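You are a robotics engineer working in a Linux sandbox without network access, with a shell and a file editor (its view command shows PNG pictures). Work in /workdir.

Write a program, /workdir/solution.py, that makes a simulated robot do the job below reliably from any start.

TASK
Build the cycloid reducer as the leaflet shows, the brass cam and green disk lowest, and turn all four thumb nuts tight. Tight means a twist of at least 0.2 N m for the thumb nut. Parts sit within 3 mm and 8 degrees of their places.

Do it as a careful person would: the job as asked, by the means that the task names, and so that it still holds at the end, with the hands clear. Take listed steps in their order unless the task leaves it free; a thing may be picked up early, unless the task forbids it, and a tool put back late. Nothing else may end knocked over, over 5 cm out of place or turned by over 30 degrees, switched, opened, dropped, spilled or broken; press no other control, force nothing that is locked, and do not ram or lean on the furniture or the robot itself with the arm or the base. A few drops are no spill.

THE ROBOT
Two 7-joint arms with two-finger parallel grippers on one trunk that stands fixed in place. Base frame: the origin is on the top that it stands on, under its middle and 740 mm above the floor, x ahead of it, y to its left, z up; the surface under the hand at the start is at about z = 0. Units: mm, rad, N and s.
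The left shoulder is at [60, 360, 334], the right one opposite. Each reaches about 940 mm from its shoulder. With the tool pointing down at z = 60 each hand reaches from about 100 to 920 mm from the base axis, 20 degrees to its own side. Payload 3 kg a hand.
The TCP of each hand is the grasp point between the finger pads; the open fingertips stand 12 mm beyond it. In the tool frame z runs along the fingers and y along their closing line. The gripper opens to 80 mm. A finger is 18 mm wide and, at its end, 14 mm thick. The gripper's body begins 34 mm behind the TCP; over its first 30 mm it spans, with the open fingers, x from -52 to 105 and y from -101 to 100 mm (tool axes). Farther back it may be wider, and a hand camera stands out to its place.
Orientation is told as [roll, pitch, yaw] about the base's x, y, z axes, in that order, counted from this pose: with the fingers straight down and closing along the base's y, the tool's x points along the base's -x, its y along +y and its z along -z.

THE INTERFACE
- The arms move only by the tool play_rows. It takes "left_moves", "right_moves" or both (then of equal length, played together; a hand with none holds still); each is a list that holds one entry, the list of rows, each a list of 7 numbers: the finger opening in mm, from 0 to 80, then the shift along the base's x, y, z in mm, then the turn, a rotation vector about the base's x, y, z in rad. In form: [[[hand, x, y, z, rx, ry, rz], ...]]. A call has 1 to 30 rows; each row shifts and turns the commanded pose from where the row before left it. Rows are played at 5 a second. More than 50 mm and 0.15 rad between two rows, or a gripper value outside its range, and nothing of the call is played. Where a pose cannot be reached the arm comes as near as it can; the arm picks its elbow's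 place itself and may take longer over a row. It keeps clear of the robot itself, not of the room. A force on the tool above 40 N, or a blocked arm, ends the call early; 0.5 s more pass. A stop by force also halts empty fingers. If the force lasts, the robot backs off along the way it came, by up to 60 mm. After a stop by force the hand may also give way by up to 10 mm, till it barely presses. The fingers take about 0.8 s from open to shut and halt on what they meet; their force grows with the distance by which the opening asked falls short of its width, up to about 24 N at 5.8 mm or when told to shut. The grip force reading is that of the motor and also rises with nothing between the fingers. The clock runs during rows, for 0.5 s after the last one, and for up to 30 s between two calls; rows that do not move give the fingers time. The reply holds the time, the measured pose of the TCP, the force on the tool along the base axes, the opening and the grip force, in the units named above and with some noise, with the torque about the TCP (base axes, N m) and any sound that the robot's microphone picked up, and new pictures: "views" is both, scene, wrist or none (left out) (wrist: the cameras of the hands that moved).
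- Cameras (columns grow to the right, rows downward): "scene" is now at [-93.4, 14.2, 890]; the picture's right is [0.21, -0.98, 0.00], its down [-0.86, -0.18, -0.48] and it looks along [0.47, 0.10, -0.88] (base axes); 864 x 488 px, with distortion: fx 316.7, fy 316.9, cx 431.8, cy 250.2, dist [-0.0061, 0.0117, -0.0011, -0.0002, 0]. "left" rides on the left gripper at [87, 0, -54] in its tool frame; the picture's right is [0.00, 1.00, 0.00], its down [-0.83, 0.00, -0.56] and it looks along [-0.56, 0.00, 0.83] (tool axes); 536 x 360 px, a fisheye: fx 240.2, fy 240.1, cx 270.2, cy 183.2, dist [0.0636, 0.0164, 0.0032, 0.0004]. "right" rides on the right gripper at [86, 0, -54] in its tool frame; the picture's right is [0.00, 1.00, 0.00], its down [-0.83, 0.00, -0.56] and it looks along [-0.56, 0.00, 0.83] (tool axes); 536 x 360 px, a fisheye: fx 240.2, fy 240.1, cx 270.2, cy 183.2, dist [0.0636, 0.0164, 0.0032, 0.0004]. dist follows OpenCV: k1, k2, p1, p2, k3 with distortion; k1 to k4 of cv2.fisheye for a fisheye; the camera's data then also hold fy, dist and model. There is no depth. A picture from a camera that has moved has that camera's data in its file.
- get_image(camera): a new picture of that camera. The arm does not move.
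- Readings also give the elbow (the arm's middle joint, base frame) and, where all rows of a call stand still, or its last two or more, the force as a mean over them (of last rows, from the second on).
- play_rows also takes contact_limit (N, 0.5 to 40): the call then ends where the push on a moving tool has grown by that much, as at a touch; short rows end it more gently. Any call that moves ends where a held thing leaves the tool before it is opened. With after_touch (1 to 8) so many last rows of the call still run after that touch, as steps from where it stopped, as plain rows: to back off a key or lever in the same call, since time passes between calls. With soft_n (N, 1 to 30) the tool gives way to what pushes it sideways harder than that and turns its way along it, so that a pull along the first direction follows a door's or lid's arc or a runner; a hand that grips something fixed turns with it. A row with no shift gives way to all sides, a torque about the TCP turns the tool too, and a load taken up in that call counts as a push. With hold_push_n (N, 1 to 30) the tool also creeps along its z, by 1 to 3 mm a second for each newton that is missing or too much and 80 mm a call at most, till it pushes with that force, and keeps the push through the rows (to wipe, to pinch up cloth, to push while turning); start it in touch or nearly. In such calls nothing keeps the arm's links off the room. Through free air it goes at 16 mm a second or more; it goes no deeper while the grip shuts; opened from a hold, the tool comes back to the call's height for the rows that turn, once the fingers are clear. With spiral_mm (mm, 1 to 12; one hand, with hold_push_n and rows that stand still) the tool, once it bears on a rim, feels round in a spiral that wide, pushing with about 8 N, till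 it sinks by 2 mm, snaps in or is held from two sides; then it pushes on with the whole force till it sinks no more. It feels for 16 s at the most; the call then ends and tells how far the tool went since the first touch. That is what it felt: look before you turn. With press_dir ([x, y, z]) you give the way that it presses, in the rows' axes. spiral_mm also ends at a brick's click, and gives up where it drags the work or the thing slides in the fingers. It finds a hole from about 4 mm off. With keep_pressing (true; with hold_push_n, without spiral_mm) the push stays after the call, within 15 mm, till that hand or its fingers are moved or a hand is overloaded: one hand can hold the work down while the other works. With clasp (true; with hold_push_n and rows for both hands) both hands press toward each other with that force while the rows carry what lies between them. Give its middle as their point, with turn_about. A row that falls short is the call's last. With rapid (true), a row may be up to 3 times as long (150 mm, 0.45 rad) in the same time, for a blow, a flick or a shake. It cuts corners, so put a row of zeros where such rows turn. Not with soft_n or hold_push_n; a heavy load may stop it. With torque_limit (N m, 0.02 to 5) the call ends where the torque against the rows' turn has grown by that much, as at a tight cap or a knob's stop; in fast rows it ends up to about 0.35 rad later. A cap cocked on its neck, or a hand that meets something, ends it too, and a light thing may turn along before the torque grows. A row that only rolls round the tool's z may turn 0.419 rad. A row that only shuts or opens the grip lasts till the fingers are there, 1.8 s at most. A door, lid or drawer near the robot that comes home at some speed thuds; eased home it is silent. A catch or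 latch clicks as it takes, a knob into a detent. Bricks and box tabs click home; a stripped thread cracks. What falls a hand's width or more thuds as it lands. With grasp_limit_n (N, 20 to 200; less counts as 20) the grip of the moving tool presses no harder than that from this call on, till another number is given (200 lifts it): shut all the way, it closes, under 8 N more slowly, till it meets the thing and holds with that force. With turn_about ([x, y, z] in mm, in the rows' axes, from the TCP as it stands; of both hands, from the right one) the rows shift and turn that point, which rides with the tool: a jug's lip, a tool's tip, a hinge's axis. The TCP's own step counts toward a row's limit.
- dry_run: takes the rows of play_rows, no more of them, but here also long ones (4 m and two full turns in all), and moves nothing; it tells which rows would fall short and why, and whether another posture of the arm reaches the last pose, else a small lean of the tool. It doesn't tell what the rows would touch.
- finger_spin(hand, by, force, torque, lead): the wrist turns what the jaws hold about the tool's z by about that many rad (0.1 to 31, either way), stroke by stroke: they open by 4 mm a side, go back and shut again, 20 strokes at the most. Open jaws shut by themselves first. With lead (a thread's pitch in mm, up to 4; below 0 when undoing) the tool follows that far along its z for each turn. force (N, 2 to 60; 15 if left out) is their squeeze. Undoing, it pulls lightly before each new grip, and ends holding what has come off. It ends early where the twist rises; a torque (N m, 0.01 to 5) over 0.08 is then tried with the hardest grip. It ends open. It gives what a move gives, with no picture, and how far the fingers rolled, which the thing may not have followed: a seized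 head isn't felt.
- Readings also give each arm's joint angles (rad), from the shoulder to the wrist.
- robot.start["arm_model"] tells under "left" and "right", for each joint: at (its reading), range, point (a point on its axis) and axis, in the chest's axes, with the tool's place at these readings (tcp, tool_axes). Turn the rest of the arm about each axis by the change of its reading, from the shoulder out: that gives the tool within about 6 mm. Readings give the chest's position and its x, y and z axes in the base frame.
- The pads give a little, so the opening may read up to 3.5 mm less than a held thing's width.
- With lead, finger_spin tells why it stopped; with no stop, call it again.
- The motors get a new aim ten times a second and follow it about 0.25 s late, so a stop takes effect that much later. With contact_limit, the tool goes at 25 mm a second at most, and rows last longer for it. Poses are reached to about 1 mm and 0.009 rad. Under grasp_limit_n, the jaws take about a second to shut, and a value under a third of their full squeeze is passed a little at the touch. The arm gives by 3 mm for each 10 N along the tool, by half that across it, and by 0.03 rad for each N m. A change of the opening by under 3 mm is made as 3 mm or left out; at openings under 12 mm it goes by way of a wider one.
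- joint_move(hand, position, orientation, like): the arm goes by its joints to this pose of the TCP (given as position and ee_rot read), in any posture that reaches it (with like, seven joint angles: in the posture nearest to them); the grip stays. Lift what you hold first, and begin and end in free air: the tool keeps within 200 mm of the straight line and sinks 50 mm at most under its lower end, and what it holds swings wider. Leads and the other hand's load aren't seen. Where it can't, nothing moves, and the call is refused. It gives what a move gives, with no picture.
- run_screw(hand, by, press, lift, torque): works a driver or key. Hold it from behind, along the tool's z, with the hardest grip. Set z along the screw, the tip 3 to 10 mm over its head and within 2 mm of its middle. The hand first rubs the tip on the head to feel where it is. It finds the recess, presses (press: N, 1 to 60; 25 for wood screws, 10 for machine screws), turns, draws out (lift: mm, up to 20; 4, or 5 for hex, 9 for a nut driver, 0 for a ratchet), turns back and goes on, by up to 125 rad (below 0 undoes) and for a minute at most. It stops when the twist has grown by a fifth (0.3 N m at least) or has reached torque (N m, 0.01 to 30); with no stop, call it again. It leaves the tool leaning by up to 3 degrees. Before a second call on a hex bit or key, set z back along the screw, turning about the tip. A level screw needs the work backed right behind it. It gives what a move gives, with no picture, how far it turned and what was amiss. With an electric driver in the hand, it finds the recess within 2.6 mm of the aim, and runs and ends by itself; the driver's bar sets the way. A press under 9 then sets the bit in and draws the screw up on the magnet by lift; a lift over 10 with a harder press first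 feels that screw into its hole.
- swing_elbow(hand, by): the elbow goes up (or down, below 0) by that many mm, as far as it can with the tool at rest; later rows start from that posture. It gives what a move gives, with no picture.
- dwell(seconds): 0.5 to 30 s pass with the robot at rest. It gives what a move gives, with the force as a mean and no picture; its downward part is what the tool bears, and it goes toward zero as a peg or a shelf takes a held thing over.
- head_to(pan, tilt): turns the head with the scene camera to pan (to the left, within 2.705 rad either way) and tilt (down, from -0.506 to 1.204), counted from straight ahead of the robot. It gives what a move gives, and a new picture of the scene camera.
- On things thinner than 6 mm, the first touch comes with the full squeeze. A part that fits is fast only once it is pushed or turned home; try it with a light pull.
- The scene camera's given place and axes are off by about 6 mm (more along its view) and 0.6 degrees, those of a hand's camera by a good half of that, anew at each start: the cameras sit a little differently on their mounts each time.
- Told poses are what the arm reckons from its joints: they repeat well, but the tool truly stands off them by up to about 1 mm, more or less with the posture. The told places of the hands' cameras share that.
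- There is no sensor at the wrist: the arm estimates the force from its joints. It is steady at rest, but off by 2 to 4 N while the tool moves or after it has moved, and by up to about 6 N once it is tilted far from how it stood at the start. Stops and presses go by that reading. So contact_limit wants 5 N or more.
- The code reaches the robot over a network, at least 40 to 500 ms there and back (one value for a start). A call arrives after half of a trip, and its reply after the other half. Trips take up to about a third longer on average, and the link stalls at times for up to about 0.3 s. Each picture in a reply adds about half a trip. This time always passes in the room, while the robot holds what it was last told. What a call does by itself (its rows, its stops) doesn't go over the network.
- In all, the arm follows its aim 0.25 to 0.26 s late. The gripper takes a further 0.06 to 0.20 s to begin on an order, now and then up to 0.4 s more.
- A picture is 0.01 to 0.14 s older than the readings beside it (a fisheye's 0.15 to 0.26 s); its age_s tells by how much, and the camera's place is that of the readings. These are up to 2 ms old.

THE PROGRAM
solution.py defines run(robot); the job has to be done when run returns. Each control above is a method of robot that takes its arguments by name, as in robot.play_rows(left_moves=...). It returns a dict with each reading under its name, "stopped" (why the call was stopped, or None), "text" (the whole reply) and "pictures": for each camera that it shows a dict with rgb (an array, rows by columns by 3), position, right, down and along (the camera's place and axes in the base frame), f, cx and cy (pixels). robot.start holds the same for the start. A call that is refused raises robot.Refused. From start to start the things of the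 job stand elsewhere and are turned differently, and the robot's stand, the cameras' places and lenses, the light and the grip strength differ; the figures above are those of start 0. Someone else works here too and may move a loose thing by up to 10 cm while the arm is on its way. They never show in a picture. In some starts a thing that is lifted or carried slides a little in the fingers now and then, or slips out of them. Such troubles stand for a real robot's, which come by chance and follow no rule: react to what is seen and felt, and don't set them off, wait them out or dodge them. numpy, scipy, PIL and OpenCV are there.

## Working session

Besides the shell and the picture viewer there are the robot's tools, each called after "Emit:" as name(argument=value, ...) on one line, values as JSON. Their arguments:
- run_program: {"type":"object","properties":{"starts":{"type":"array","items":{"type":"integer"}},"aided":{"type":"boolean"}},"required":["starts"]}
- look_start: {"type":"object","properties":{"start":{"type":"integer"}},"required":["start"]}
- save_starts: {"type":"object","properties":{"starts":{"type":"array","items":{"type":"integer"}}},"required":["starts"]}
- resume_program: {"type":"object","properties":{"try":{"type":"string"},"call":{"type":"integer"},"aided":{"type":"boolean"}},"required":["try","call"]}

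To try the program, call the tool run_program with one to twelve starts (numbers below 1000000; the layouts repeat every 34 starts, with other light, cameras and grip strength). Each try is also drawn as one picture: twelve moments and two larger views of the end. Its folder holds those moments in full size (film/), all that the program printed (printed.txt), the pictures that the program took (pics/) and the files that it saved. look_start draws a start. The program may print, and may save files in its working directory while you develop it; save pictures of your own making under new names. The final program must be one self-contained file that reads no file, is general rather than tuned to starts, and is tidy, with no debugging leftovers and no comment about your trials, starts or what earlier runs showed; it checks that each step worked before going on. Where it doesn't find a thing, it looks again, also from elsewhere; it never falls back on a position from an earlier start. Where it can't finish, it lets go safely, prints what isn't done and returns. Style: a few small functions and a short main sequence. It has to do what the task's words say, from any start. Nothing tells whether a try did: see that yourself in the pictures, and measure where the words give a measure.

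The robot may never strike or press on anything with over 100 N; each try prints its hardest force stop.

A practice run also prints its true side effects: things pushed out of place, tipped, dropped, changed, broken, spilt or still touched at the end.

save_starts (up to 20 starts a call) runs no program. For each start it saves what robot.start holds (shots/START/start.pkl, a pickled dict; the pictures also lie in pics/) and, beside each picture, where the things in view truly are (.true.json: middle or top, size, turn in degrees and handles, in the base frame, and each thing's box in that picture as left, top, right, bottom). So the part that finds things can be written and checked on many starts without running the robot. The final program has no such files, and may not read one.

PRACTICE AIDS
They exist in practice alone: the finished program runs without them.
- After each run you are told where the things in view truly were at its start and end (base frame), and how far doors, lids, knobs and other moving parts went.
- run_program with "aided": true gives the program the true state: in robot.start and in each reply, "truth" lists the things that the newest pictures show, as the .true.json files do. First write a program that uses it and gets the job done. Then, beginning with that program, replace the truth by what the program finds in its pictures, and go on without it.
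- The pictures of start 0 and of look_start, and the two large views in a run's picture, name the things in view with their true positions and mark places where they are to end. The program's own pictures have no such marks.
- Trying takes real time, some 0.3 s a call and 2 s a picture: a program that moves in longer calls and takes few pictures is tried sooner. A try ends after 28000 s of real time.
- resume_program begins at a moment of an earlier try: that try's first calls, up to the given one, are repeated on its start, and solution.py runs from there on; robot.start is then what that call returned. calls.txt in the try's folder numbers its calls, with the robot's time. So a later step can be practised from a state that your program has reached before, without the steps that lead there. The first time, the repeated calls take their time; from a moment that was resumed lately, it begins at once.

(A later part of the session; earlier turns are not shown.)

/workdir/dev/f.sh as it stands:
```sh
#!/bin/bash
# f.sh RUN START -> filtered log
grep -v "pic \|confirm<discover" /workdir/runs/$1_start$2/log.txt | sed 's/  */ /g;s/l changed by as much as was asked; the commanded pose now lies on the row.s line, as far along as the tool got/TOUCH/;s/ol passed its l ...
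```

```bash
cd /workdir; dev/f.sh 041 34 | awk '/install FLANGE/{n++} n>=1' | cut -c1-170 | head -120
```

```text
 > install FLANGE call 472
 > grasp right flange [ 417.4 50.4 0. ] polar [544.2 48.9 43.5 6.3 0. -0. ] call 474
 feel_to [-0.2 1. 0.3 -0.2 0.1 -0.1] r [ 417.6 50.2 78.8] F [ 0.2 0.7 1.4] w 52.6 el 14 
 fit confirm<close_in flange 0.84 [-0.4 -0.1 0. -0. -0. 0.7] at [ 417.9 48.9 0. ]
 fit confirm<close_in flange 0.86 [ 0.1 0. 0. -0. -0. 0.3] at [ 417.9 49. 0. ]
 feel_to [-0.4 0.4 -0. -0.3 0.1 -0.2] r [ 417.4 49.3 53.5] F [ 0.1 -1.2 0.7] w 52.6 el 14 
 feel_to [-0.2 0.3 -0.2 -0.3 0.1 -0.2] r [ 417.6 49.2 43.3] F [ 0.3 -1.3 0.2] w 52.6 el 14 
 grip r [ 417.7 49.2 43.4] F [ 0.5 -1.3 0.4] w 39.5 el 14 
 fit inspect flange 0.85 [ 0.1 0.2 0.1 0.4 -0.4 0.4] at [ 0.1 -0.1 43.2]
 best_of inspect flange [4]/28
 fit inspect flange 0.92 [ 0.1 -0. 0. -0. -0.1 0.9] at [ 0. -0.1 43.2]
 move FAILED <follow r [ 383.7 87. 191.8] F [ 0.6 -0.8 -0.3] w 0.0 el 3 stopped in row 5 (right hand): the held thing left the tool; the commanded pose is now the measure
!! Trying again: the part slipped out of the fingers.
 > install FLANGE call 488
 fit <genexpr> flange 0.40 [ 0.4 0.2 -0.4 0. -0.3 0.4] at [ 446.1 27.7 17.4]
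 fit <genexpr> flange 0.37 [ 0.5 0.7 -0.6 1.1 -0.6 -0.4] at [ 446.7 25.8 18.2]
 fit <genexpr> flange 0.39 [ 0.3 0.4 -0.4 0.7 -0.4 0.7] at [ 445.6 27.4 16.4]
 fit <genexpr> flange 0.35 [ 0.6 -0.6 -0.8 -0.4 -1.3 0.9] at [ 449.3 23.2 17.8]
 fit <genexpr> flange 0.38 [-1. 0.2 0.1 -0.1 1.1 -0.6] at [ 444.4 27.1 18.1]
 fit <genexpr> flange 0.39 [ 0.3 -0.6 0. -0.7 -0.6 -1.2] at [ 444.5 23.8 18.2]
 fit <genexpr> flange 0.39 [-0.6 0.6 -0.2 0.9 1. -1.9] at [ 444.9 24.5 18.8]
 fit <genexpr> flange 0.44 [-0.6 1.1 -0.2 1.7 0.6 -2. ] at [ 441.2 28.8 17.3]
 joint_move right [1.112, 0.187, 0.056, 2.271, -0.017, 0.688, -1.7] None
 joint_move right [0.693, 0.284, 0.0, 2.173, -0.021, 0.654, -0.735] None
 joint_move right [0.724, 0.175, 0.089, 2.218, -0.016, 0.979, -0.702] None
 joint_move right [1.121, 0.52, 0.04, 1.731, -0.033, 0.944, -1.426] None
 joint_move right [1.325, 0.363, 0.033, 2.107, -0.003, 0.503, -0.23] None
 joint_move right [0.459, 0.028, -0.281, 2.496, 0.012, 0.613, -1.742] None
 reaches NO travel [ 101.8 154.6 177. ] fall short: row 14 (row 14: the arm would meet the other arm; short by 18.0 mm and 0.105 rad; no clear posture reaches t r [ 226.4
 joint_move right [1.114, -0.047, 0.274, 2.621, 0.086, 0.487, -1.557] None
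 joint_move right [1.157, 0.019, 0.323, 2.59, 0.063, 0.337, -1.789] None
 joint_move right [1.354, -0.077, 0.188, 2.421, 0.042, 0.764, -1.014] None
 joint_move right [1.354, -0.077, 0.188, 2.421, 0.042, 0.764, -1.014] None
 move FAILED <follow r [357.8 -71.8 364.6] F [-0.2 -2.5 2.6] w 0.0 el 258 5 (right hand): the arm was blocked (forearm on something outside); the commanded pose is now th
 joint_move right [-0.014, -0.333, 0.01, 1.84, 0.002, 1.637, -0.002] None
 joint_move left [1.335, -0.18, 0.122, 2.721, 0.042, 0.597, -1.806] None
 joint_move left [1.401, -0.178, 0.054, 2.721, 0.021, 0.597, -1.791] None
 joint_move left [-0.241, -0.188, -0.222, 2.621, -0.042, 1.101, 0.047] None
 joint_move left [-0.436, -0.183, -0.026, 2.621, -0.003, 1.101, 0.016] None
 joint_move left [-0.63, -0.131, -0.026, 2.641, -0.059, 0.831, -1.733] None
 joint_move left [-0.323, -0.202, -0.003, 2.751, 0.0, 0.593, 0.019] None
 reaches NO travel [ 30.4 -170.4 193.3] fall short: row 24, 25, 26 (row 24: the arm would meet the other arm; short by 12.0 mm and 0.0 rad; no clear posture rea l [ 475.6
 reaches NO travel [ 108.6 -178.1 178.2] fall short: row 24 (row 24: the arm would meet the other arm; short by 27.0 mm and 0.052 rad; no clear posture reaches t l [ 475.
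 joint_move left [-0.895, -0.26, -0.159, 2.794, -0.15, 1.002, -1.703] None
 joint_move left [-0.976, -0.26, -0.073, 2.796, -0.124, 1.0, -1.723] None
 joint_move left [1.042, 0.562, 0.166, 1.791, -0.154, 0.599, 0.112] None
 joint_move left [1.203, 0.555, -0.009, 1.792, 0.002, 0.593, 0.012] None
 joint_move left [1.103, 0.782, -0.023, 1.356, 0.059, 0.81, -1.721] None
 joint_move left [1.03, 0.74, 0.019, 1.47, -0.028, 0.744, 0.037] None
 joint_move left [0.023, -0.339, -0.019, 1.845, -0.003, 1.63, -0.002] None
 joint_move left [-1.532, -0.503, -0.253, 2.92, -0.096, 1.311, 0.119] None
 joint_move left [-1.709, -0.49, -0.059, 2.922, -0.017, 1.307, 0.042] None
 joint_move left [-1.845, -0.131, -0.14, 2.733, -0.155, 1.134, -1.684] None
 joint_move left [-1.845, -0.131, -0.14, 2.733, -0.155, 1.134, -1.684] None
 joint_move left [-0.993, -0.093, 0.164, 2.539, 0.026, 0.897, 0.0] None
 joint_move left [-0.815, -0.093, -0.016, 2.539, 0.005, 0.897, 0.016] None
 joint_move left [-1.148, -0.119, -0.016, 2.543, 0.0, 1.119, 0.023] None
 joint_move left [-1.719, -0.143, -0.138, 2.648, -0.079, 0.836, -1.719] None
 joint_move left [-1.717, -0.143, -0.14, 2.648, -0.079, 0.836, -1.719] None
 joint_move left [-0.929, 0.634, 0.0, 1.644, -0.003, 0.869, -2.122] None
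 fit <genexpr> flange 0.19 [-1.3 0.1 -0. 2.1 0.9 1.5] at [ 473.9 837.2 30.2]
 fit <genexpr> flange 0.11 [-0.5 0.3 -0.1 1.2 -0.7 2.3] at [ 475.8 839.6 16.7]
 fit <genexpr> flange 0.09 [-0.2 0.4 -0.2 -0.3 0.3 -2.1] at [ 481.1 841.3 10.9]
 fit <genexpr> flange 0.10 [ 0.8 0.5 -0.1 -0. -1.3 -1. ] at [ 478.6 839.8 12.9]
 fit <genexpr> flange 0.11 [-0.2 -0.8 -0. -0.5 0.9 1.4] at [ 474.6 839.7 16.1]
 fit <genexpr> flange 0.09 [-0.4 0.7 0.5 0.6 -0.6 0.3] at [ 482.4 843.3 11. ]
 fit <genexpr> flange 0.11 [ 0.1 -0.3 -0. 0.4 0. -0.3] at [ 480. 842. 10.]
 fit <genexpr> flange 0.10 [-2.9 -0.2 0.3 -1. 3.9 5. ] at [ 478.1 846.4 11.1]
 joint_move left [-0.874, 0.511, 0.012, 1.855, -0.009, 0.777, 0.545] None
 joint_move left [-0.951, 0.55, 0.005, 1.791, -0.003, 0.806, -2.119] None
 fit <genexpr> flange 0.09 [ 0.4 -0. 0.9 -0.3 -0.5 -1. ] at [ 467. 833.2 27.7]
 fit <genexpr> flange 0.14 [ 1.6 0.7 0.2 2.6 -3.3 2.8] at [ 452.9 845.1 12.9]
 fit <genexpr> flange 0.12 [ 0.4 -0.9 0.4 -0.9 -0.6 -0.1] at [ 451.4 828.9 19.9]
 fit <genexpr> flange 0.16 [ 0.2 -0. 0.3 -0.2 -1.6 1.2] at [ 462.6 827. 21.7]
 fit <genexpr> flange 0.14 [ 1.2 0.9 0.2 1.9 -2.5 1.8] at [ 450.4 845.1 13.1]
 fit <genexpr> flange 0.11 [ 0.6 -0. -0.1 -0.2 0.1 -0.5] at [ 450.8 832.4 22.3]
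 fit <genexpr> flange 0.14 [ 0.6 0.1 0.9 -1.5 -2.2 3.2] at [ 464. 825.8 21.7]
 fit <genexpr> flange 0.13 [-0.1 0.1 -0.5 0.2 1.2 -0.9] at [ 451.8 830.1 19.6]
 joint_move left [-0.85, 0.44, -0.03, 1.977, 0.021, 0.73, 0.522] None
 joint_move left [0.08, 0.26, 0.522, 2.316, -0.227, 0.621, -1.979] None
 joint_move left [0.497, 0.225, 0.113, 2.323, -0.051, 0.606, -2.105] None
 joint_move left [0.613, 0.223, 0.002, 2.323, -0.005, 0.606, -2.136] None
 fit <genexpr> flange 0.37 [-0.4 0.6 0.7 1.1 2.3 0.4] at [ 442.6 13. 45.7]
 fit <genexpr> flange 0.34 [-0.3 0.4 0.6 0.5 2.9 -0.3] at [ 441. 14.7 47.4]
 fit <genexpr> flange 0.28 [-0.3 -0. 0.6 1.1 2. -0.4] at [ 438.1 15.3 49.6]
 fit <genexpr> flange 0.25 [-0.4 0. -0.5 -1.9 -0.5 1.5] at [ 447.7 13.5 41.2]
 fit <genexpr> flange 0.28 [-0.4 -1. -0.8 -1.5 -0.5 1.5] at [ 442.2 13.9 40.4]
 fit <genexpr> flange 0.23 [-0.2 0.7 -0. -0.3 -0.7 -1. ] at [ 437.5 20.3 43.5]
 fit <genexpr> flange 0.30 [-0.3 0. -0. -0.1 0.1 1.5] at [ 444.6 11.8 40.5]
 fit <genexpr> flange 0.25 [ 0.1 0. 0. 1.5 1.3 0.3] at [ 434.9 21.6 52.9]
 fit <genexpr> flange 0.25 [-0.7 -0.3 0.5 -0.8 1.4 -3.3] at [ 459.7 21. 10.7]
 fit <genexpr> flange 0.25 [ 0.3 -0.7 0.4 -1.2 -0.4 -2.6] at [ 459.7 20.4 12.3]
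 fit <genexpr> flange 0.24 [ 0.6 0.1 0.2 0.3 -0.2 -1.7] at [ 454.1 18.4 9.4]
 fit <genexpr> flange 0.23 [ 0.5 -0.4 0.2 -1. -0.4 2.9] at [ 460.2 20.6 12. ]
 fit <genexpr> flange 0.23 [ 0.1 0.3 0.3 0.4 0.1 1.1] at [ 453.9 22.3 7.7]
 fit <genexpr> flange 0.20 [ 0. 0.8 0.1 1.1 0.8 -1.3] at [ 452. 20.9 7.6]
 fit <genexpr> flange 0.23 [ 0.3 -0.8 0. -0.7 -0.5 0.4] at [ 452.6 24.9 7.2]
 fit <genexpr> flange 0.23 [-0.7 0.2 -0.3 -0.3 1.1 0.2] at [ 456.3 18.9 10.7]
 fit <genexpr> flange 0.19 [ 0.3 -0. -0.4 1.6 -0.1 -1. ] at [ 452.4 54.6 62.6]
 fit <genexpr> flange 0.17 [ 0.5 -0.2 -0.4 0.2 0.3 0.2] at [ 451. 51.1 59.4]
 fit <genexpr> flange 0.18 [ 0. -0.4 -0.3 0. 0.9 -1.4] at [ 453.6 51. 62.9]
 fit <genexpr> flange 0.18 [ 0.6 0.2 1.2 -0.7 -0.7 0.1] at [ 472.8 58.4 25.6]
 fit <genexpr> flange 0.19 [ 0.3 -1.1 0.4 -1.4 0.3 3.6] at [ 453.8 54.8 12.9]
 fit <genexpr> flange 0.18 [ 0.6 -0.6 0.4 -1.4 0.3 -0.1] at [ 474.7 56.1 24.5]
 fit <genexpr> flange 0.18 [ 0. -1.3 0.4 -1.9 0.6 0.6] at [ 453.8 54.7 12.9]
 fit <genexpr> flange 0.16 [ 0.3 -0.2 -0.4 1.2 -0.7 -0.5] at [ 455.8 50.8 59. ]
 joint_move left [-1.037, 0.443, -0.009, 1.97, -0.002, 0.728, -2.126] None
 fit <genexpr> flange 0.10 [-0. -0. 0.1 -0.5 0. 1.1] at [ 387.3 834. 18. ]
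 fit <genexpr> flange 0.09 [-0.8 -0.3 -0.4 -1.3 -0.5 2.7] at [ 387.5 831.9 28.2]
 fit <genexpr> flange 0.09 [-0.4 -0.2 0.4 -1. -0.3 2. ] at [ 395.7 838. 13.2]
 fit <genexpr> flange 0.09 [-0.3 -0.1 -0.3 -0.7 0.2 1.1] at [ 387.2 831.2 20.2]
 fit <genexpr> flange 0.10 [-1.5 -0.5 -0.1 -0.5 1.3 2.6] at [ 388.5 834.9 18.2]
 fit <genexpr> flange 0.09 [-0.8 0. 0.3 1.2 0.8 1.6] at [ 396.8 834.2 16.9]
 fit <genexpr> flange 0.11 [-0.7 0.6 -0.4 0.6 0.5 1.1] at [ 391.2 833.4 18.8]
 fit <genexpr> flange 0.09 [ 0. -1.4 0.2 -2.3 0.6 -0.6] at [ 374. 829.6 17.2]
!! Not done: the flange was not found. Still to fit: flange, bearing, cover, nut, nut, nut, nut. No nut is tight yet.
 joint_move left [-0.965, 0.34, -0.005, 2.142, -0.003, 0.658, 0.545] None
 joint_move left [-0.019, -0.34, 0.017, 1.843, 0.003, 1.634, 0.002] None
```

View /workdir/runs/041_start34/film.png

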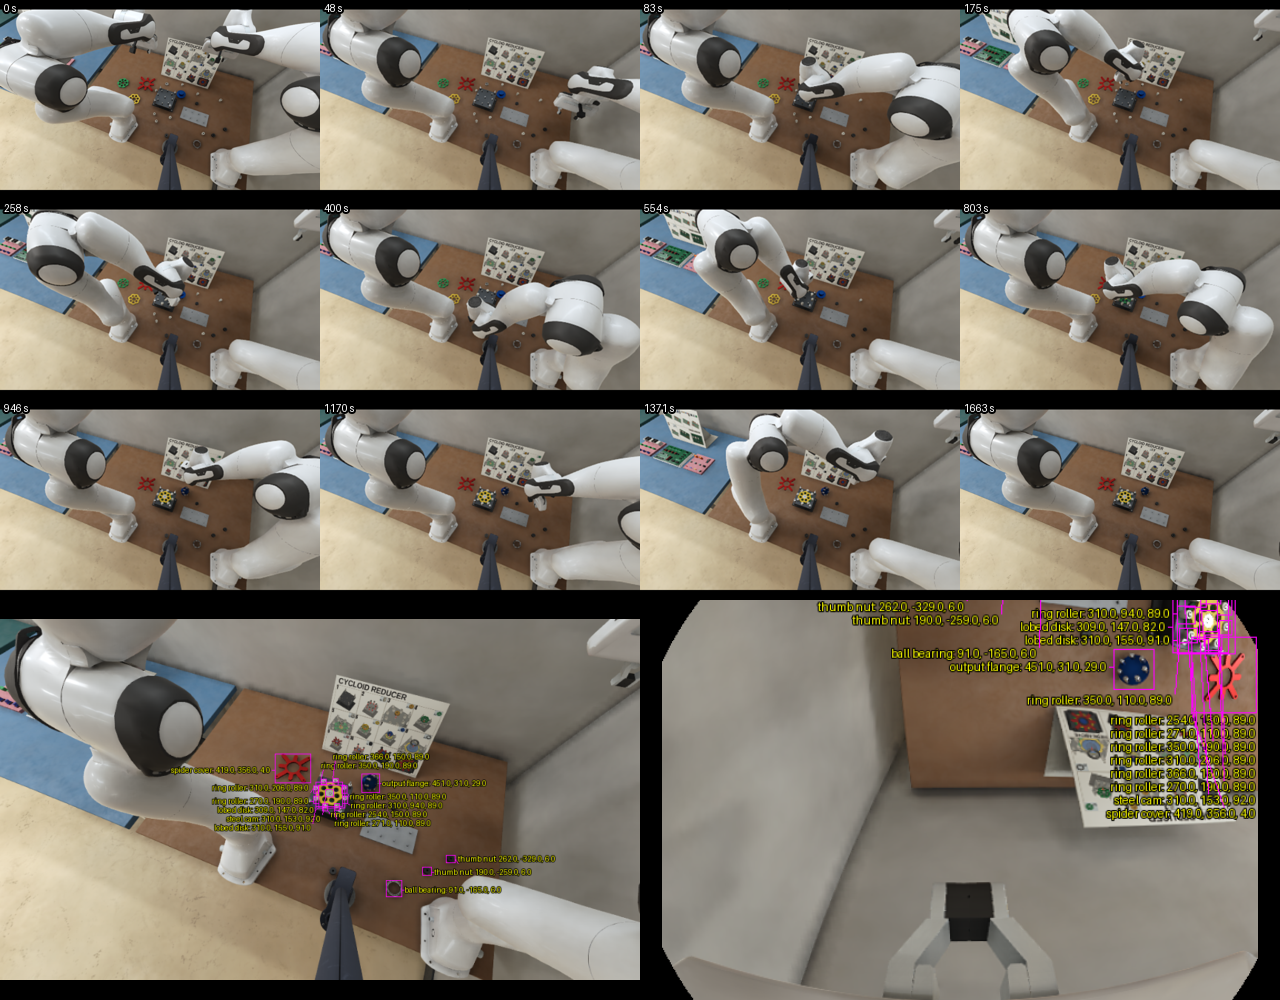

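```bash
cd /workdir; grep -n "pic \|genexpr" runs/041_start34/log.txt | awk -F'[ :]+' '$2=="pic" && $3>=488 && $3<=520 {print $0}'; cat dev/pk.py; cat dev/t_hunt.py
```

```text
393:    pic 492 right
394:    pic 497 right
395:    pic 500 right
396:    pic 504 right
397:    pic 508 right
406:    pic 511 right
407:    pic 516 right
import cv2,glob,sys,numpy as np
# pk.py cols scale x0,y0,x1,y1 RUN_startN:call ...   -> pics/a.png ; call = program call number as in log.txt
c,k=int(sys.argv[1]),float(sys.argv[2]); box=list(map(int,sys.argv[3].split(','))); ims=[]
for a in sys.argv[4:]:
    run,calls=a.split(':'); d=f'/workdir/runs/{run}'
    L=[l.split()[1] for l in open(d+'/log.txt') if l.startswith('    pic ')]
    fs=[f for f in sorted(glob.glob(d+'/pics/*.png')) if '/000_' not in f]
    for n in calls.split(','):
        f=fs[L.index(n)]; print(n,f)
        i=cv2.resize(np.clip(cv2.imread(f)[box[1]:box[3],box[0]:box[2]]*1.3,0,255).astype('uint8'),None,fx=k,fy=k,interpolation=cv2.INTER_CUBIC)
        cv2.putText(i,f'{run}:{n}',(5,15),0,.5,(0,255,255),1); ims.append(i)
while len(ims)%c: ims.append(ims[0]*0)
cv2.imwrite('/workdir/pics/a.png',np.vstack([np.hstack(ims[i:i+c]) for i in range(0,len(ims),c)]))
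from off import *
ims=[]
for run,part,calls in (('040_start33','flange',(464,467,470,473)),('040_start34','green disk',(373,376))):
    V=[view_at(run,c) for c in calls]; B=V[0][0]; V=[v for _,v in V]
    t=time.time(); tr=sorted(B.traces(part,V[:2]),key=lambda t:-t[0]); print(run,B.missing(),[(round(s,2),p.round()) for s,p in tr[:8]],time.time()-t)
    th=Thing(part,pose(*tr[0][1])); V=[v for v in V if v.share(th,B.things())>.5]
    t=time.time(); T,m=any_pose(SHAPES[part],tr[0][1],TILTS.get(part,(0,.25,.5,pi/2)),V,B.things()); print(len(V),m,Thing(part,T).middle,np.arccos(T[2,2]),time.time()-t)
    ims+=[zoom(v,SHAPES[part],T,60,3) for v in (V*2)[:2]]
    th=Thing(part,T); B.loose.append(th)
    for h in B.hands: h.goal=h.home
    for i,g in enumerate(GRIPS[part]):
        t=time.time(); P=plans_for(B,th,g,False); print(i,len(P),[(round(p.cost,1),p.picks[0].hand.side,polar(p.picks[0].hand,p.picks[0].tool)) for p in P[:2]],len(plans_for(B,th,g,True)) if i==0 else '',round(time.time()-t,1))
cv2.imwrite('/workdir/pics/a.png',np.hstack(ims))
```

```bash
cd /workdir; python3 dev/pk.py 3 2 150,70,400,290 041_start34:492,497,500,504,508
```

```text
492 /workdir/runs/041_start34/pics/543_right.png
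497 /workdir/runs/041_start34/pics/548_right.png
500 /workdir/runs/041_start34/pics/551_right.png
504 /workdir/runs/041_start34/pics/555_right.png
508 /workdir/runs/041_start34/pics/559_right.png
```

View /workdir/pics/a.png

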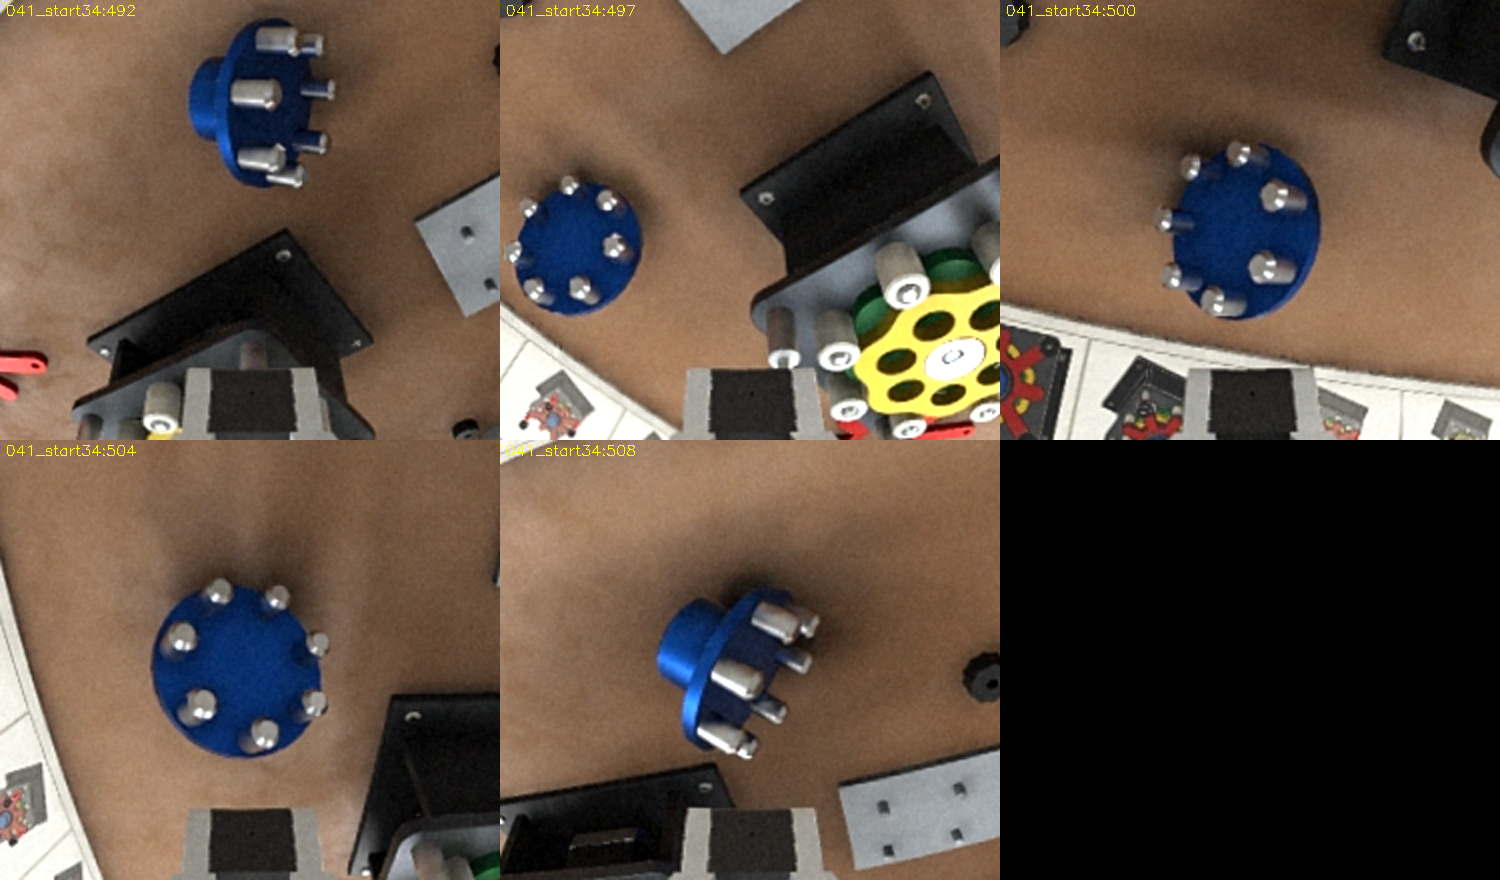

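```bash
cd /workdir; for d in runs/0{39,40,41}_start*; do awk -v d=${d#runs/} '/> grasp/{g=$3" "$4" "$5; gsub(/\[.*/,"",g)} /FAILED/{f=$0} /slipped out/{gsub(/ +/," ",f); s=1; print d, g, substr(f,1,70); next} s&&/> grasp/{gsub(/ +/," "); print "        then", substr($0,1,90); s=0}' $d/log.txt; done
```

```text
039_start2 right roller   move FAILED <travel r [ 439.1 -404. 107.1] F [ 0.7 0.2 -4. ] w 0.0 el
        then  > grasp right lying roller [ 489.6 -322.6 0. ] polar [433.1 5.4 15.6 14.2 -14.8 8.8] call
039_start2 right lying roller  move FAILED <travel r [ 237.6 54. 45. ] F [ 0.5 0.7 -2.1] w 0.0 el 89
        then  > grasp right lying roller [ 252.6 20. 0. ] polar [429.1 63.6 16.5 6.3 -26.8 21.5] call 3
040_start14 right cover   move FAILED <grasp r [ 474.5 139.6 48.2] F [-0.5 -0.6 0.2] w 0.0 el 1
        then  > grasp right cover [466.1 91.1 -0. ] polar [566.7 45. 13.2 -5.9 -0. -0. ] call 471
040_start2 right roller   move FAILED <follow r [ 339.8 -447.6 88.9] F [ 1.2 1.7 -2.6] w 0.0 el
        then  > grasp right roller [ 321.1 -474.6 6. ] polar [285.9 -23.6 27.9 -21.4 -5.7 13.1] call 24
040_start20 right roller   move FAILED <grasp r [ 351.5 -456.5 60.7] F [-0.2 0.2 0. ] w 0.0 el 9
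        then  > grasp right roller [ 348.9 -456.5 6.1] polar [305.1 -18.4 27.9 7.1 -11.3 8.8] call 168
040_start33 right flange   move FAILED <follow r [ 374.5 -113.8 177.1] F [-0.4 -1.7 2. ] w 12.2 
040_start34 left green disk  move FAILED <follow l [ 418.4 398.3 87.1] F [-0.3 -0.1 -0.9] w 0.0 el
040_start9 right roller   move FAILED <follow r [ 205.4 39.4 121. ] F [ 0.8 0.2 -0.8] w 0.0 el 
        then  > grasp right roller [164.8 51.4 -0. ] polar [ 424.4 75.7 20. -120.7 -0. 0. ] call 143
041_start12 right steel cam  move FAILED <follow r [ 389.9 184.8 145.4] F [-1.3 0.7 -0.2] w 0.0 el
        then  > grasp left steel cam [416.4 207.3 -0. ] polar [388. -23.1 17.3 118.2 -27.4 8.3] call 36
041_start12 left bearing   move FAILED <follow l [215.7 -67.1 92.9] F [ 0.1 0.9 -1.9] w 12.3 el 
        then  > grasp left bearing [194.6 -81.8 -0. ] polar [461.8 -73.2 16.9 -50.6 14.3 -1.4] call 526
041_start16 right brass cam  move FAILED <follow r [ 250.7 179.9 51.8] F [-0.3 1.7 -0.7] w 0.0 el 
        then  > grasp right brass cam [197.8 192.6 -0. ] polar [ 569.4 76. 14.5 -117.8 0. 0. ] call 321
041_start16 right green disk  move FAILED <follow r [ 171.1 43.5 92.7] F [ 0.7 -0.2 -1.1] w 0.0 el 
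        then  > grasp right green disk [159.4 24.7 -0. ] polar [ 426.6 76.7 17. -119.1 -0. -0. ] call 3
041_start2 left cover   move FAILED <grasp l [ 358.3 58.8 49.1] F [ 0.2 -1.4 -1.4] w 0.0 el 5
        then  > grasp left cover [ 323. 89.6 0. ] polar [326.7 -47.1 13.2 54.6 -0. 0. ] call 527
041_start20 left steel cam  move FAILED <follow l [ 393.3 -140.6 128.9] F [-0.2 0.3 -0.4] w 0.0 e
        then  > grasp left steel cam [ 460.1 -172.5 -0. ] polar [666.1 -53.1 14.5 -96.8 0. -0. ] call 3
041_start20 left yellow disk  move FAILED <grasp l [ 476.3 256.3 51.8] F [ 1.4 -0.1 0.7] w 11.4 el 
        then  > grasp left yellow disk [ 499. 275.7 0. ] polar [416.4 -11. 17. -43.1 0. -0. ] call 436
041_start20 left yellow disk  move FAILED <follow l [402.8 -19.3 166.3] F [-0.2 1.9 -0.4] w 0.0 el 
        then  > grasp left yellow disk [424.1 -24.7 5.8] polar [553.8 -44.6 22.4 -4.1 4.4 4.7] call 467
041_start33 left flange   move FAILED <grasp l [ 378.5 -121.4 78.3] F [-0.4 1.1 0.2] w 0.0 el 5
        then  > grasp left flange [ 384.9 -130.3 -0. ] polar [588.2 -56.5 43.5 -72.5 0. 0. ] call 452
041_start34 right yellow disk  move FAILED <follow r [ 267.2 338.2 66.9] F [ 0.4 -0.5 0.7] w 0.0 el 
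        then  > grasp right yellow disk [ 252.5 380. 0. ] polar [763.2 73.1 17. -46.5 0. -0. ] call 446
041_start34 right flange   move FAILED <follow r [ 383.7 87. 191.8] F [ 0.6 -0.8 -0.3] w 0.0 el 
```

```bash
cd /workdir; for n in 33 11 2; do echo == $n; dev/f.sh 041 $n | grep -B4 -A3 "HIT\|blocked" | cut -c1-200; done; for n in 13 7 20 12 16 17; do echo == $n;  dev/f.sh 041 $n | grep  "HIT\|blocked\|FAILED" | cut -c1-200; done
```

```text
== 33
 > tighten [317.3 -42. 116.4] call 623
 joint_move right [2.756, 1.351, -1.716, 2.681, 0.944, 1.754, -0.913] None
 fit locate_nut nut 0.89 [-0.2 0.1 -0. 0. -0. 1. ] at [317.1 -42. 115. ]
 feel_to [-0.6 -0.4 0.4 0. 0.1 0.3] r [316.5 -42.4 129.9] F [-1.8 -0.8 1.7] w 37.8 el 288 
 spin (31, 0.25) rolled 1.501 twist 1.16 r [315. -42. 133.] F [-4.4 1.2 2.5] w 24.6 el 15 HIT 40 N 
 spin (31, 0.25) rolled 0.716 twist 0.30 r [315.9 -40.6 133.2] F [-1.5 -1.7 4.1] w 24.6 el 6 HIT 40 N 
 spin (31, 0.25) rolled 18.5 twist -2.49 r [316.4 -41.9 129.2] F [-1.5 -1. 2.2] w 38.9 el 0 
 spin (31, 0.25) rolled 15.708 twist -2.50 r [316.7 -42.4 125.8] F [-2.5 -1.5 1.7] w 38.9 el 2 
 spin (np.float64(17.592918860102824), 0.25) rolled 0.733 twist 0.68 r [316.9 -42.7 125.2] F [-2.1 -0.5 1.9] w 38.9 el 3 the twist at the wrist rose to the torque asked for
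== 11
 fit locate_nut nut 0.98 [ 0. -0.6 -0.2 0. -0. -1.1] at [ 253.4 107. 116.3]
 feel_to [-0. -0. 0.4 0.2 0. -0.2] r [ 253.4 107. 131.2] F [ 0.5 0.7 -0.5] w 38.9 el 7 
 spin (31, 0.25) rolled 17.977 twist -2.58 r [ 252.8 107.3 127.2] F [-0.1 0.5 0.2] w 39.2 el 11 
 spin (np.float64(26.38937829015437), 0.25) rolled 15.708 twist -2.59 r [ 253.3 106.9 123.6] F [ 1.2 -0.6 -0.3] w 38.9 el 16 
 spin (np.float64(3.7699111843078055), 0.25) rolled 0.0 twist -1.50 r [ 253.6 106.3 123.6] F [ 0.1 -1.2 0.4] w 38.9 el 29 HIT 40 N 
 spin (np.float64(3.7699111843078055), 0.25) rolled 1.047 twist -1.80 r [ 231.5 102.8 118.2] F [ 0.4 -1.5 -0.4] w 0.0 el 27 the grip shut on nothing
 spin (0.5, 0.32000000000000006) rolled 0.0 twist -1.80 r [ 231.5 102.8 118.2] F [ 0.4 -1.5 -0.4] w 0.0 el 27 the jaws are shut, and hold nothing
 spin (0.5, 0.22000000000000003) rolled 0.0 twist -1.80 r [ 231.5 102.8 118.2] F [ 0.4 -1.4 -0.4] w 0.0 el 27 the jaws are shut, and hold nothing
== 2
 fit confirm<close_in cover 0.96 [ 0.1 0.1 0. -0. 0. -0.1] at [ 322.5 90. 0. ]
 fit confirm<close_in cover 0.97 [-0.1 -0.1 0. 0. 0.1 0. ] at [ 322.6 90. 0. ]
 feel_to [ 0.6 -0.2 -1.4 0.4 0. -0. ] l [ 282.7 120.8 21.7] F [-1.5 -0.1 2.6] w 25.9 el 17 
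 feel_to [ 0.6 0.3 -0.7 0.3 0.1 -0. ] l [ 282.7 121.3 12.4] F [-0.6 -1.6 4. ] w 25.9 el 14 
 grip l [ 282.4 121.4 12.4] F [-0.4 -1.8 4.4] w 17.6 el 15 HIT 40 N 
 fit inspect cover 0.29 [ 0.1 0.1 -0.2 0.1 -0.1 -0.2] at [-50.9 -0.6 12.3]
 fit inspect cover 0.96 [ 0.4 -0.6 0.5 0.1 0.1 0.1] at [-50.6 0. 15.9]
 joint_move left [0.784, 0.161, 0.023, 2.915, -0.049, 0.073, 0.201] None
== 13
== 7
== 20
 move FAILED <follow l [ 393.3 -140.6 128.9] F [-0.2 0.3 -0.4] w 0.0 el 11 stopped in row 4 (left hand): the held thing left the tool; the commanded pose is now the measured one
 move FAILED <grasp l [ 476.3 256.3 51.8] F [ 1.4 -0.1 0.7] w 11.4 el 9 stopped in row 4 (left hand): the held thing left the tool; the commanded pose is now the measured one
 move FAILED <follow l [402.8 -19.3 166.3] F [-0.2 1.9 -0.4] w 0.0 el 10 stopped in row 17 (left hand): the held thing left the tool; the commanded pose is now the measured one
== 12
 move FAILED <follow r [ 389.9 184.8 145.4] F [-1.3 0.7 -0.2] w 0.0 el 39 stopped in row 5 (right hand): the held thing left the tool; the commanded pose is now the measured one
 move FAILED <follow l [215.7 -67.1 92.9] F [ 0.1 0.9 -1.9] w 12.3 el 15 stopped in row 17 (left hand): the held thing left the tool; the commanded pose is now the measured one
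== 16
 move FAILED <follow r [ 250.7 179.9 51.8] F [-0.3 1.7 -0.7] w 0.0 el 25 stopped in row 9 (right hand): the held thing left the tool; the commanded pose is now the measured one
 move FAILED <follow r [ 171.1 43.5 92.7] F [ 0.7 -0.2 -1.1] w 0.0 el 4 stopped in row 6 (right hand): the held thing left the tool; the commanded pose is now the measured one
== 17
```

```bash
cd /workdir; dev/f.sh 041 33 | awk '/> tighten/{n++} n>=1' | cut -c1-200; echo; dev/f.sh 041 11 | awk '/> tighten/{n++} n>=1' | cut -c1-200
```

```text
 > tighten [317.3 -42. 116.4] call 623
 joint_move right [2.756, 1.351, -1.716, 2.681, 0.944, 1.754, -0.913] None
 fit locate_nut nut 0.89 [-0.2 0.1 -0. 0. -0. 1. ] at [317.1 -42. 115. ]
 feel_to [-0.6 -0.4 0.4 0. 0.1 0.3] r [316.5 -42.4 129.9] F [-1.8 -0.8 1.7] w 37.8 el 288 
 spin (31, 0.25) rolled 1.501 twist 1.16 r [315. -42. 133.] F [-4.4 1.2 2.5] w 24.6 el 15 HIT 40 N 
 spin (31, 0.25) rolled 0.716 twist 0.30 r [315.9 -40.6 133.2] F [-1.5 -1.7 4.1] w 24.6 el 6 HIT 40 N 
 spin (31, 0.25) rolled 18.5 twist -2.49 r [316.4 -41.9 129.2] F [-1.5 -1. 2.2] w 38.9 el 0 
 spin (31, 0.25) rolled 15.708 twist -2.50 r [316.7 -42.4 125.8] F [-2.5 -1.5 1.7] w 38.9 el 2 
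 spin (np.float64(17.592918860102824), 0.25) rolled 0.733 twist 0.68 r [316.9 -42.7 125.2] F [-2.1 -0.5 1.9] w 38.9 el 3 the twist at the wrist rose to the torque asked for
 spin (0.5, 0.32000000000000006) rolled 0.506 twist 0.18 r [316.8 -42.5 125.1] F [-1.6 -0.2 0.8] w 38.9 el 3 
 fit locate_nut nut 0.83 [ 0. -0.2 -0. 0. -0. 1.1] at [317.1 -42.2 109.7]
 > tighten [203.3 -42.3 116.4] call 637
 joint_move right [0.792, -0.119, 0.101, 2.695, 0.012, 0.565, -0.977] None
 joint_move right [0.792, -0.119, 0.103, 2.695, 0.012, 0.565, -0.977] None
 joint_move right [-0.005, -0.335, 0.002, 1.84, 0.005, 1.637, -0.002] None
 fit locate_nut nut 0.94 [-0. -0.3 0.4 0. 0. -1.5] at [203.6 -42.2 115.4]
 feel_to [ 0.2 -0.2 -1.7 0. 0. 0.1] l [203.8 -42.4 128.2] F [-0.2 0.7 0.3] w 38.6 el 7 
 spin (31, 0.25) rolled 17.977 twist -2.58 l [203.1 -42.7 126. ] F [ 0.6 0.8 -0.7] w 40.5 el 21 
 spin (np.float64(18.84955592153876), 0.25) rolled 15.708 twist -2.58 l [203. -42.6 124.7] F [ 0. 2.1 -0.9] w 39.4 el 27 
 spin (np.float64(10.681415022205314), 0.25) rolled 4.346 twist 0.06 l [202.9 -43. 125. ] F [ 0.6 2.1 0.1] w 39.7 el 24 the twist at the wrist rose to the torque asked for
 spin (0.5, 0.32000000000000006) rolled 0.506 twist -0.44 l [202.8 -42.9 125.1] F [-0.1 1.7 -0.3] w 38.9 el 26 
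 fit locate_nut nut 0.95 [ 0.3 -0.1 0. 0. 0. -0.2] at [203.5 -42. 109. ]
 > tighten [ 317.6 -155.9 116.4] call 652
 joint_move left [0.695, -0.072, 0.545, 2.623, 0.054, 0.592, -1.258] None
 joint_move left [1.122, -0.061, 0.11, 2.623, 0.0, 0.59, -1.218] None
 joint_move left [1.121, -0.061, 0.112, 2.623, 0.0, 0.59, -1.22] None
 fit locate_nut nut 0.90 [ 0.1 -0.1 -0.1 -0. 0. -1.7] at [ 317.8 -156. 115.6]
 feel_to [-0.2 -0.1 -0.2 0.1 0.1 0.1] l [ 317.6 -156.1 129.9] F [-1.3 1.1 0.4] w 38.9 el 7 
 spin (31, 0.25) rolled 18.5 twist -3.10 l [ 317.3 -156.6 127.1] F [-0.4 1.3 -0.4] w 38.9 el 154 
 spin (np.float64(25.761059759436268), 0.25) rolled 15.708 twist -3.11 l [ 317.1 -156.6 124.6] F [-0.4 1.8 -0.9] w 38.9 el 171 
 spin (np.float64(10.053096491487302), 0.25) rolled 3.648 twist 0.49 l [ 317.1 -157. 123.4] F [ 0.4 1.2 0. ] w 38.9 el 55 the twist at the wrist rose to the torque asked for
 spin (0.5, 0.32000000000000006) rolled 0.506 twist -0.01 l [ 317. -157. 123.6] F [ 0. 1.6 0.5] w 38.9 el 67 
 fit locate_nut nut 0.88 [-0. 0.1 0.4 -0. 0. 1.9] at [ 317.7 -155.9 109.4]
 > tighten [ 203.6 -156.3 116.4] call 666
 joint_move left [0.956, 0.307, 0.155, 2.128, -0.068, 0.7, -0.745] None
 joint_move left [1.134, 0.304, -0.026, 2.128, 0.017, 0.7, -0.805] None
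 fit locate_nut nut 0.97 [ 0.3 -0.1 0.2 -0. 0. 1.3] at [ 203.9 -156.1 115.2]
 feel_to [-0.7 -0.6 -0.3 0.1 -0.3 -0.1] l [ 203.2 -156.7 129.4] F [-0.4 1.1 0.2] w 38.9 el 11 
 spin (31, 0.25) rolled 18.5 twist -3.10 l [ 203.2 -156.7 126.7] F [ 0.2 1.4 0.2] w 39.7 el 163 
 spin (np.float64(23.247785636564398), 0.25) rolled 15.708 twist -3.11 l [ 203.2 -156.8 124.3] F [ 0. 1.7 -0.4] w 38.9 el 186 
 spin (np.float64(8.168140899333356), 0.25) rolled 3.648 twist 0.30 l [ 203.3 -157.4 123.7] F [-0.1 1.9 0.8] w 38.9 el 64 the twist at the wrist rose to the torque asked for
 spin (0.5, 0.32000000000000006) rolled 0.209 twist 0.10 l [ 203. -157.7 123.6] F [ 0.1 1.6 0.2] w 39.4 el 70 the twist at the wrist rose to the torque asked for
 fit locate_nut nut 0.95 [ 0.1 0.3 -0.1 -0. 0. -1.2] at [ 203.8 -155.8 109.7]
!! The reducer is built and tight.
 joint_move left [1.012, 0.215, 0.288, 2.272, -0.091, 0.66, -0.625] None
 joint_move left [1.29, 0.206, 0.01, 2.271, 0.009, 0.658, -0.695] None
 joint_move left [0.161, -0.34, -0.126, 1.845, -0.044, 1.632, 0.038] None
 joint_move left [0.035, -0.333, -0.03, 1.838, -0.007, 1.639, 0.005] None

 > tighten [253.3 -7.1 116.3] call 587
 joint_move right [0.744, 0.318, 0.12, 2.032, -0.042, 1.307, 0.024] None
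 joint_move right [0.878, 0.314, -0.021, 2.032, -0.003, 1.307, -0.007] None
 fit locate_nut nut 0.99 [-0.3 0.2 0.2 -0. 0. -0.1] at [253.6 -7. 116. ]
 feel_to [-0.8 0.7 -0.4 0.1 -0.3 0.2] r [252.8 -6.3 130.1] F [ 0.3 -1.2 0.8] w 37.6 el 1 
 spin (31, 0.25) rolled 17.802 twist -2.40 r [253.5 -6.9 127.1] F [ 1.2 -0.7 -1.6] w 40.0 el 1 
 spin (np.float64(25.761059759436268), 0.25) rolled 15.708 twist -2.41 r [253.3 -6.1 124. ] F [ 0.1 -1. -1.4] w 38.7 el 2 
 spin (np.float64(6.283185307179586), 0.25) rolled 3.142 twist 0.78 r [253. -6.1 123.8] F [ 1.1 -0.7 0.3] w 79.6 el 3 the force on the tool changed by as much as was asked; the commanded pos
 spin (np.float64(5.026548245743651), 0.25) rolled 1.501 twist 0.30 r [253.2 -6.8 123.7] F [ 0.5 -1.7 -0.1] w 58.7 el 1 the twist at the wrist rose to the torque asked for
 spin (0.5, 0.32000000000000006) rolled 0.506 twist -0.20 r [253.1 -6.5 123.6] F [ 1.4 -0.3 -1.1] w 38.9 el 1 
 fit locate_nut nut 0.91 [ 0.2 -0.1 -0.4 -0. 0. -1.9] at [253.4 -7. 110.1]
 > tighten [ 252.8 106.9 116.3] call 601
 joint_move right [0.955, -0.129, 0.122, 2.714, 0.033, 0.553, -0.614] None
 joint_move right [1.049, -0.129, 0.023, 2.714, 0.009, 0.553, -0.597] None
 fit locate_nut nut 0.98 [ 0. -0.6 -0.2 0. -0. -1.1] at [ 253.4 107. 116.3]
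 feel_to [-0. -0. 0.4 0.2 0. -0.2] r [ 253.4 107. 131.2] F [ 0.5 0.7 -0.5] w 38.9 el 7 
 spin (31, 0.25) rolled 17.977 twist -2.58 r [ 252.8 107.3 127.2] F [-0.1 0.5 0.2] w 39.2 el 11 
 spin (np.float64(26.38937829015437), 0.25) rolled 15.708 twist -2.59 r [ 253.3 106.9 123.6] F [ 1.2 -0.6 -0.3] w 38.9 el 16 
 spin (np.float64(3.7699111843078055), 0.25) rolled 0.0 twist -1.50 r [ 253.6 106.3 123.6] F [ 0.1 -1.2 0.4] w 38.9 el 29 HIT 40 N 
 spin (np.float64(3.7699111843078055), 0.25) rolled 1.047 twist -1.80 r [ 231.5 102.8 118.2] F [ 0.4 -1.5 -0.4] w 0.0 el 27 the grip shut on nothing
 spin (0.5, 0.32000000000000006) rolled 0.0 twist -1.80 r [ 231.5 102.8 118.2] F [ 0.4 -1.5 -0.4] w 0.0 el 27 the jaws are shut, and hold nothing
 spin (0.5, 0.22000000000000003) rolled 0.0 twist -1.80 r [ 231.5 102.8 118.2] F [ 0.4 -1.4 -0.4] w 0.0 el 27 the jaws are shut, and hold nothing
 fit locate_nut nut 0.99 [ 0.1 0.1 -0.4 -0. -0. -2.9] at [ 253.4 107.1 110.9]
 > tighten [ 253.4 107.1 110.9] call 616
 joint_move right [1.168, 0.12, 0.045, 2.405, 0.0, 0.635, 1.016] None
 fit locate_nut nut 0.94 [-0.1 -0.1 -0.5 0. -0. 2.5] at [ 253.5 107. 110.8]
 feel_to [ 0.3 0.1 0.3 0.2 0.1 0.1] r [ 253.8 107.1 125.6] F [ 0.6 0.7 -0.8] w 38.9 el 13 
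 spin (np.float64(14.290035813479863), 0.25) rolled 3.665 twist 0.05 r [ 253. 107.2 124.2] F [ 0.4 -0.6 -0.8] w 39.8 el 29 the twist at the wrist rose to the torque asked for
 spin (0.5, 0.32000000000000006) rolled 0.017 twist -0.05 r [ 252.8 107.6 123.9] F [ 0.4 -0.2 -1.4] w 38.7 el 28 the twist at the wrist rose to the torque asked for
 fit locate_nut nut 0.95 [ 0. 0.1 -0.4 0. -0. 0.6] at [ 253.4 107.1 110.1]
 > tighten [ 366.8 107.3 116.3] call 626
 joint_move right [1.114, 0.134, 0.066, 2.374, -0.021, 0.639, -0.714] None
 joint_move right [0.058, -0.337, -0.047, 1.84, -0.016, 1.635, 0.012] None
 fit locate_nut nut 0.86 [-0.6 0.7 -0.3 -0. -0. -2. ] at [ 365.9 107.3 116.2]
 feel_to [-0. 0.9 -2.9 -0.1 0.5 0.4] l [ 365.9 108.2 127.8] F [ 1.6 -3.1 -0.9] w 37.4 el 1 
 spin (31, 0.25) rolled 17.802 twist -2.40 l [ 367. 106.7 124. ] F [ 1.5 -1.6 0.6] w 38.9 el 1 
 spin (np.float64(6.2831853071794965), 0.25) rolled 6.283 twist -2.41 l [ 367. 106.9 123.1] F [ 0.8 -1.9 0.3] w 38.9 el 1 
 spin (0.5, 0.32000000000000006) rolled 0.506 twist -1.84 l [ 367.1 106.8 123. ] F [ 1.7 -1.7 -0.3] w 38.9 el 1 
 spin (0.5, 0.22000000000000003) rolled 0.506 twist -2.34 l [ 367.2 106.8 123. ] F [ 1.9 -1. -0.8] w 38.7 el 1 
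 fit locate_nut nut 0.91 [ 1.2 0.3 -0. 0. 0. -0.9] at [ 366.6 108.3 111.2]
 > tighten [ 366.6 108.3 111.2] call 640
 joint_move left [0.644, -0.143, 0.049, 2.733, 0.009, 0.546, -3.133] None
 fit locate_nut nut 0.80 [-0.5 -0.1 -0.1 0. -0. -1.4] at [ 366.3 107.9 112.7]
 feel_to [-1. -0.3 0.3 0.1 -0.1 -0. ] l [ 365.3 107.6 127.5] F [ 1.8 -1.5 0.4] w 38.7 el 2 
 spin (np.float64(26.191850753431037), 0.25) rolled 12.462 twist 0.61 l [ 367.5 106.4 125.3] F [ 1.1 -1.1 -2. ] w 38.7 el 1 the twist at the wrist rose to the torque asked for
 spin (0.5, 0.32000000000000006) rolled 0.017 twist 0.50 l [ 367.6 106.1 125.1] F [ 1. 0. 0.2] w 38.7 el 1 the twist at the wrist rose to the torque asked for
 fit locate_nut nut 0.87 [-0.5 -0.4 -0.9 0. 0. 1.4] at [ 366. 107.3 111.1]
 > tighten [367.3 -6.7 116.3] call 650
 joint_move left [0.663, -0.141, 0.028, 2.723, 0.0, 0.564, -0.284] None
 fit locate_nut nut 0.92 [-1. 0.6 -0.4 -0. -0. -0.9] at [366.1 -6.7 116.1]
 feel_to [ 0.1 -0.3 -0.5 -0.1 0.2 0.1] l [366.2 -7. 130.1] F [ 1.6 -2.1 0.3] w 38.7 el 6 
 spin (31, 0.25) rolled 17.977 twist -2.57 l [366.9 -7.5 128.3] F [ 1.7 -1.7 -0.3] w 38.7 el 59 
 spin (31, 0.25) rolled 16.406 twist 2.99 l [367. -7.5 127.7] F [ 2. -2.8 -0.5] w 38.7 el 122 
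 spin (np.float64(29.530970943744073), 0.25) rolled 3.211 twist -0.52 l [366.8 -8. 127.9] F [ 1.2 -2. -0.1] w 38.7 el 45 the twist at the wrist rose to the torque asked for
 spin (0.5, 0.32000000000000006) rolled 0.506 twist -1.02 l [366.8 -7.7 128.1] F [ 2.5 -3.6 0.2] w 38.7 el 53 
 fit locate_nut nut 0.81 [ 0.2 -0.1 0.2 -0. 0. -1. ] at [366.3 -6.7 110. ]
!! The reducer is built and tight.
 joint_move left [0.323, 0.063, 0.545, 2.473, -0.033, 0.604, -1.789] None
 joint_move left [0.574, 0.058, 0.297, 2.47, -0.007, 0.606, -1.806] None
 joint_move left [0.82, 0.056, 0.052, 2.471, 0.017, 0.606, -1.824] None
```

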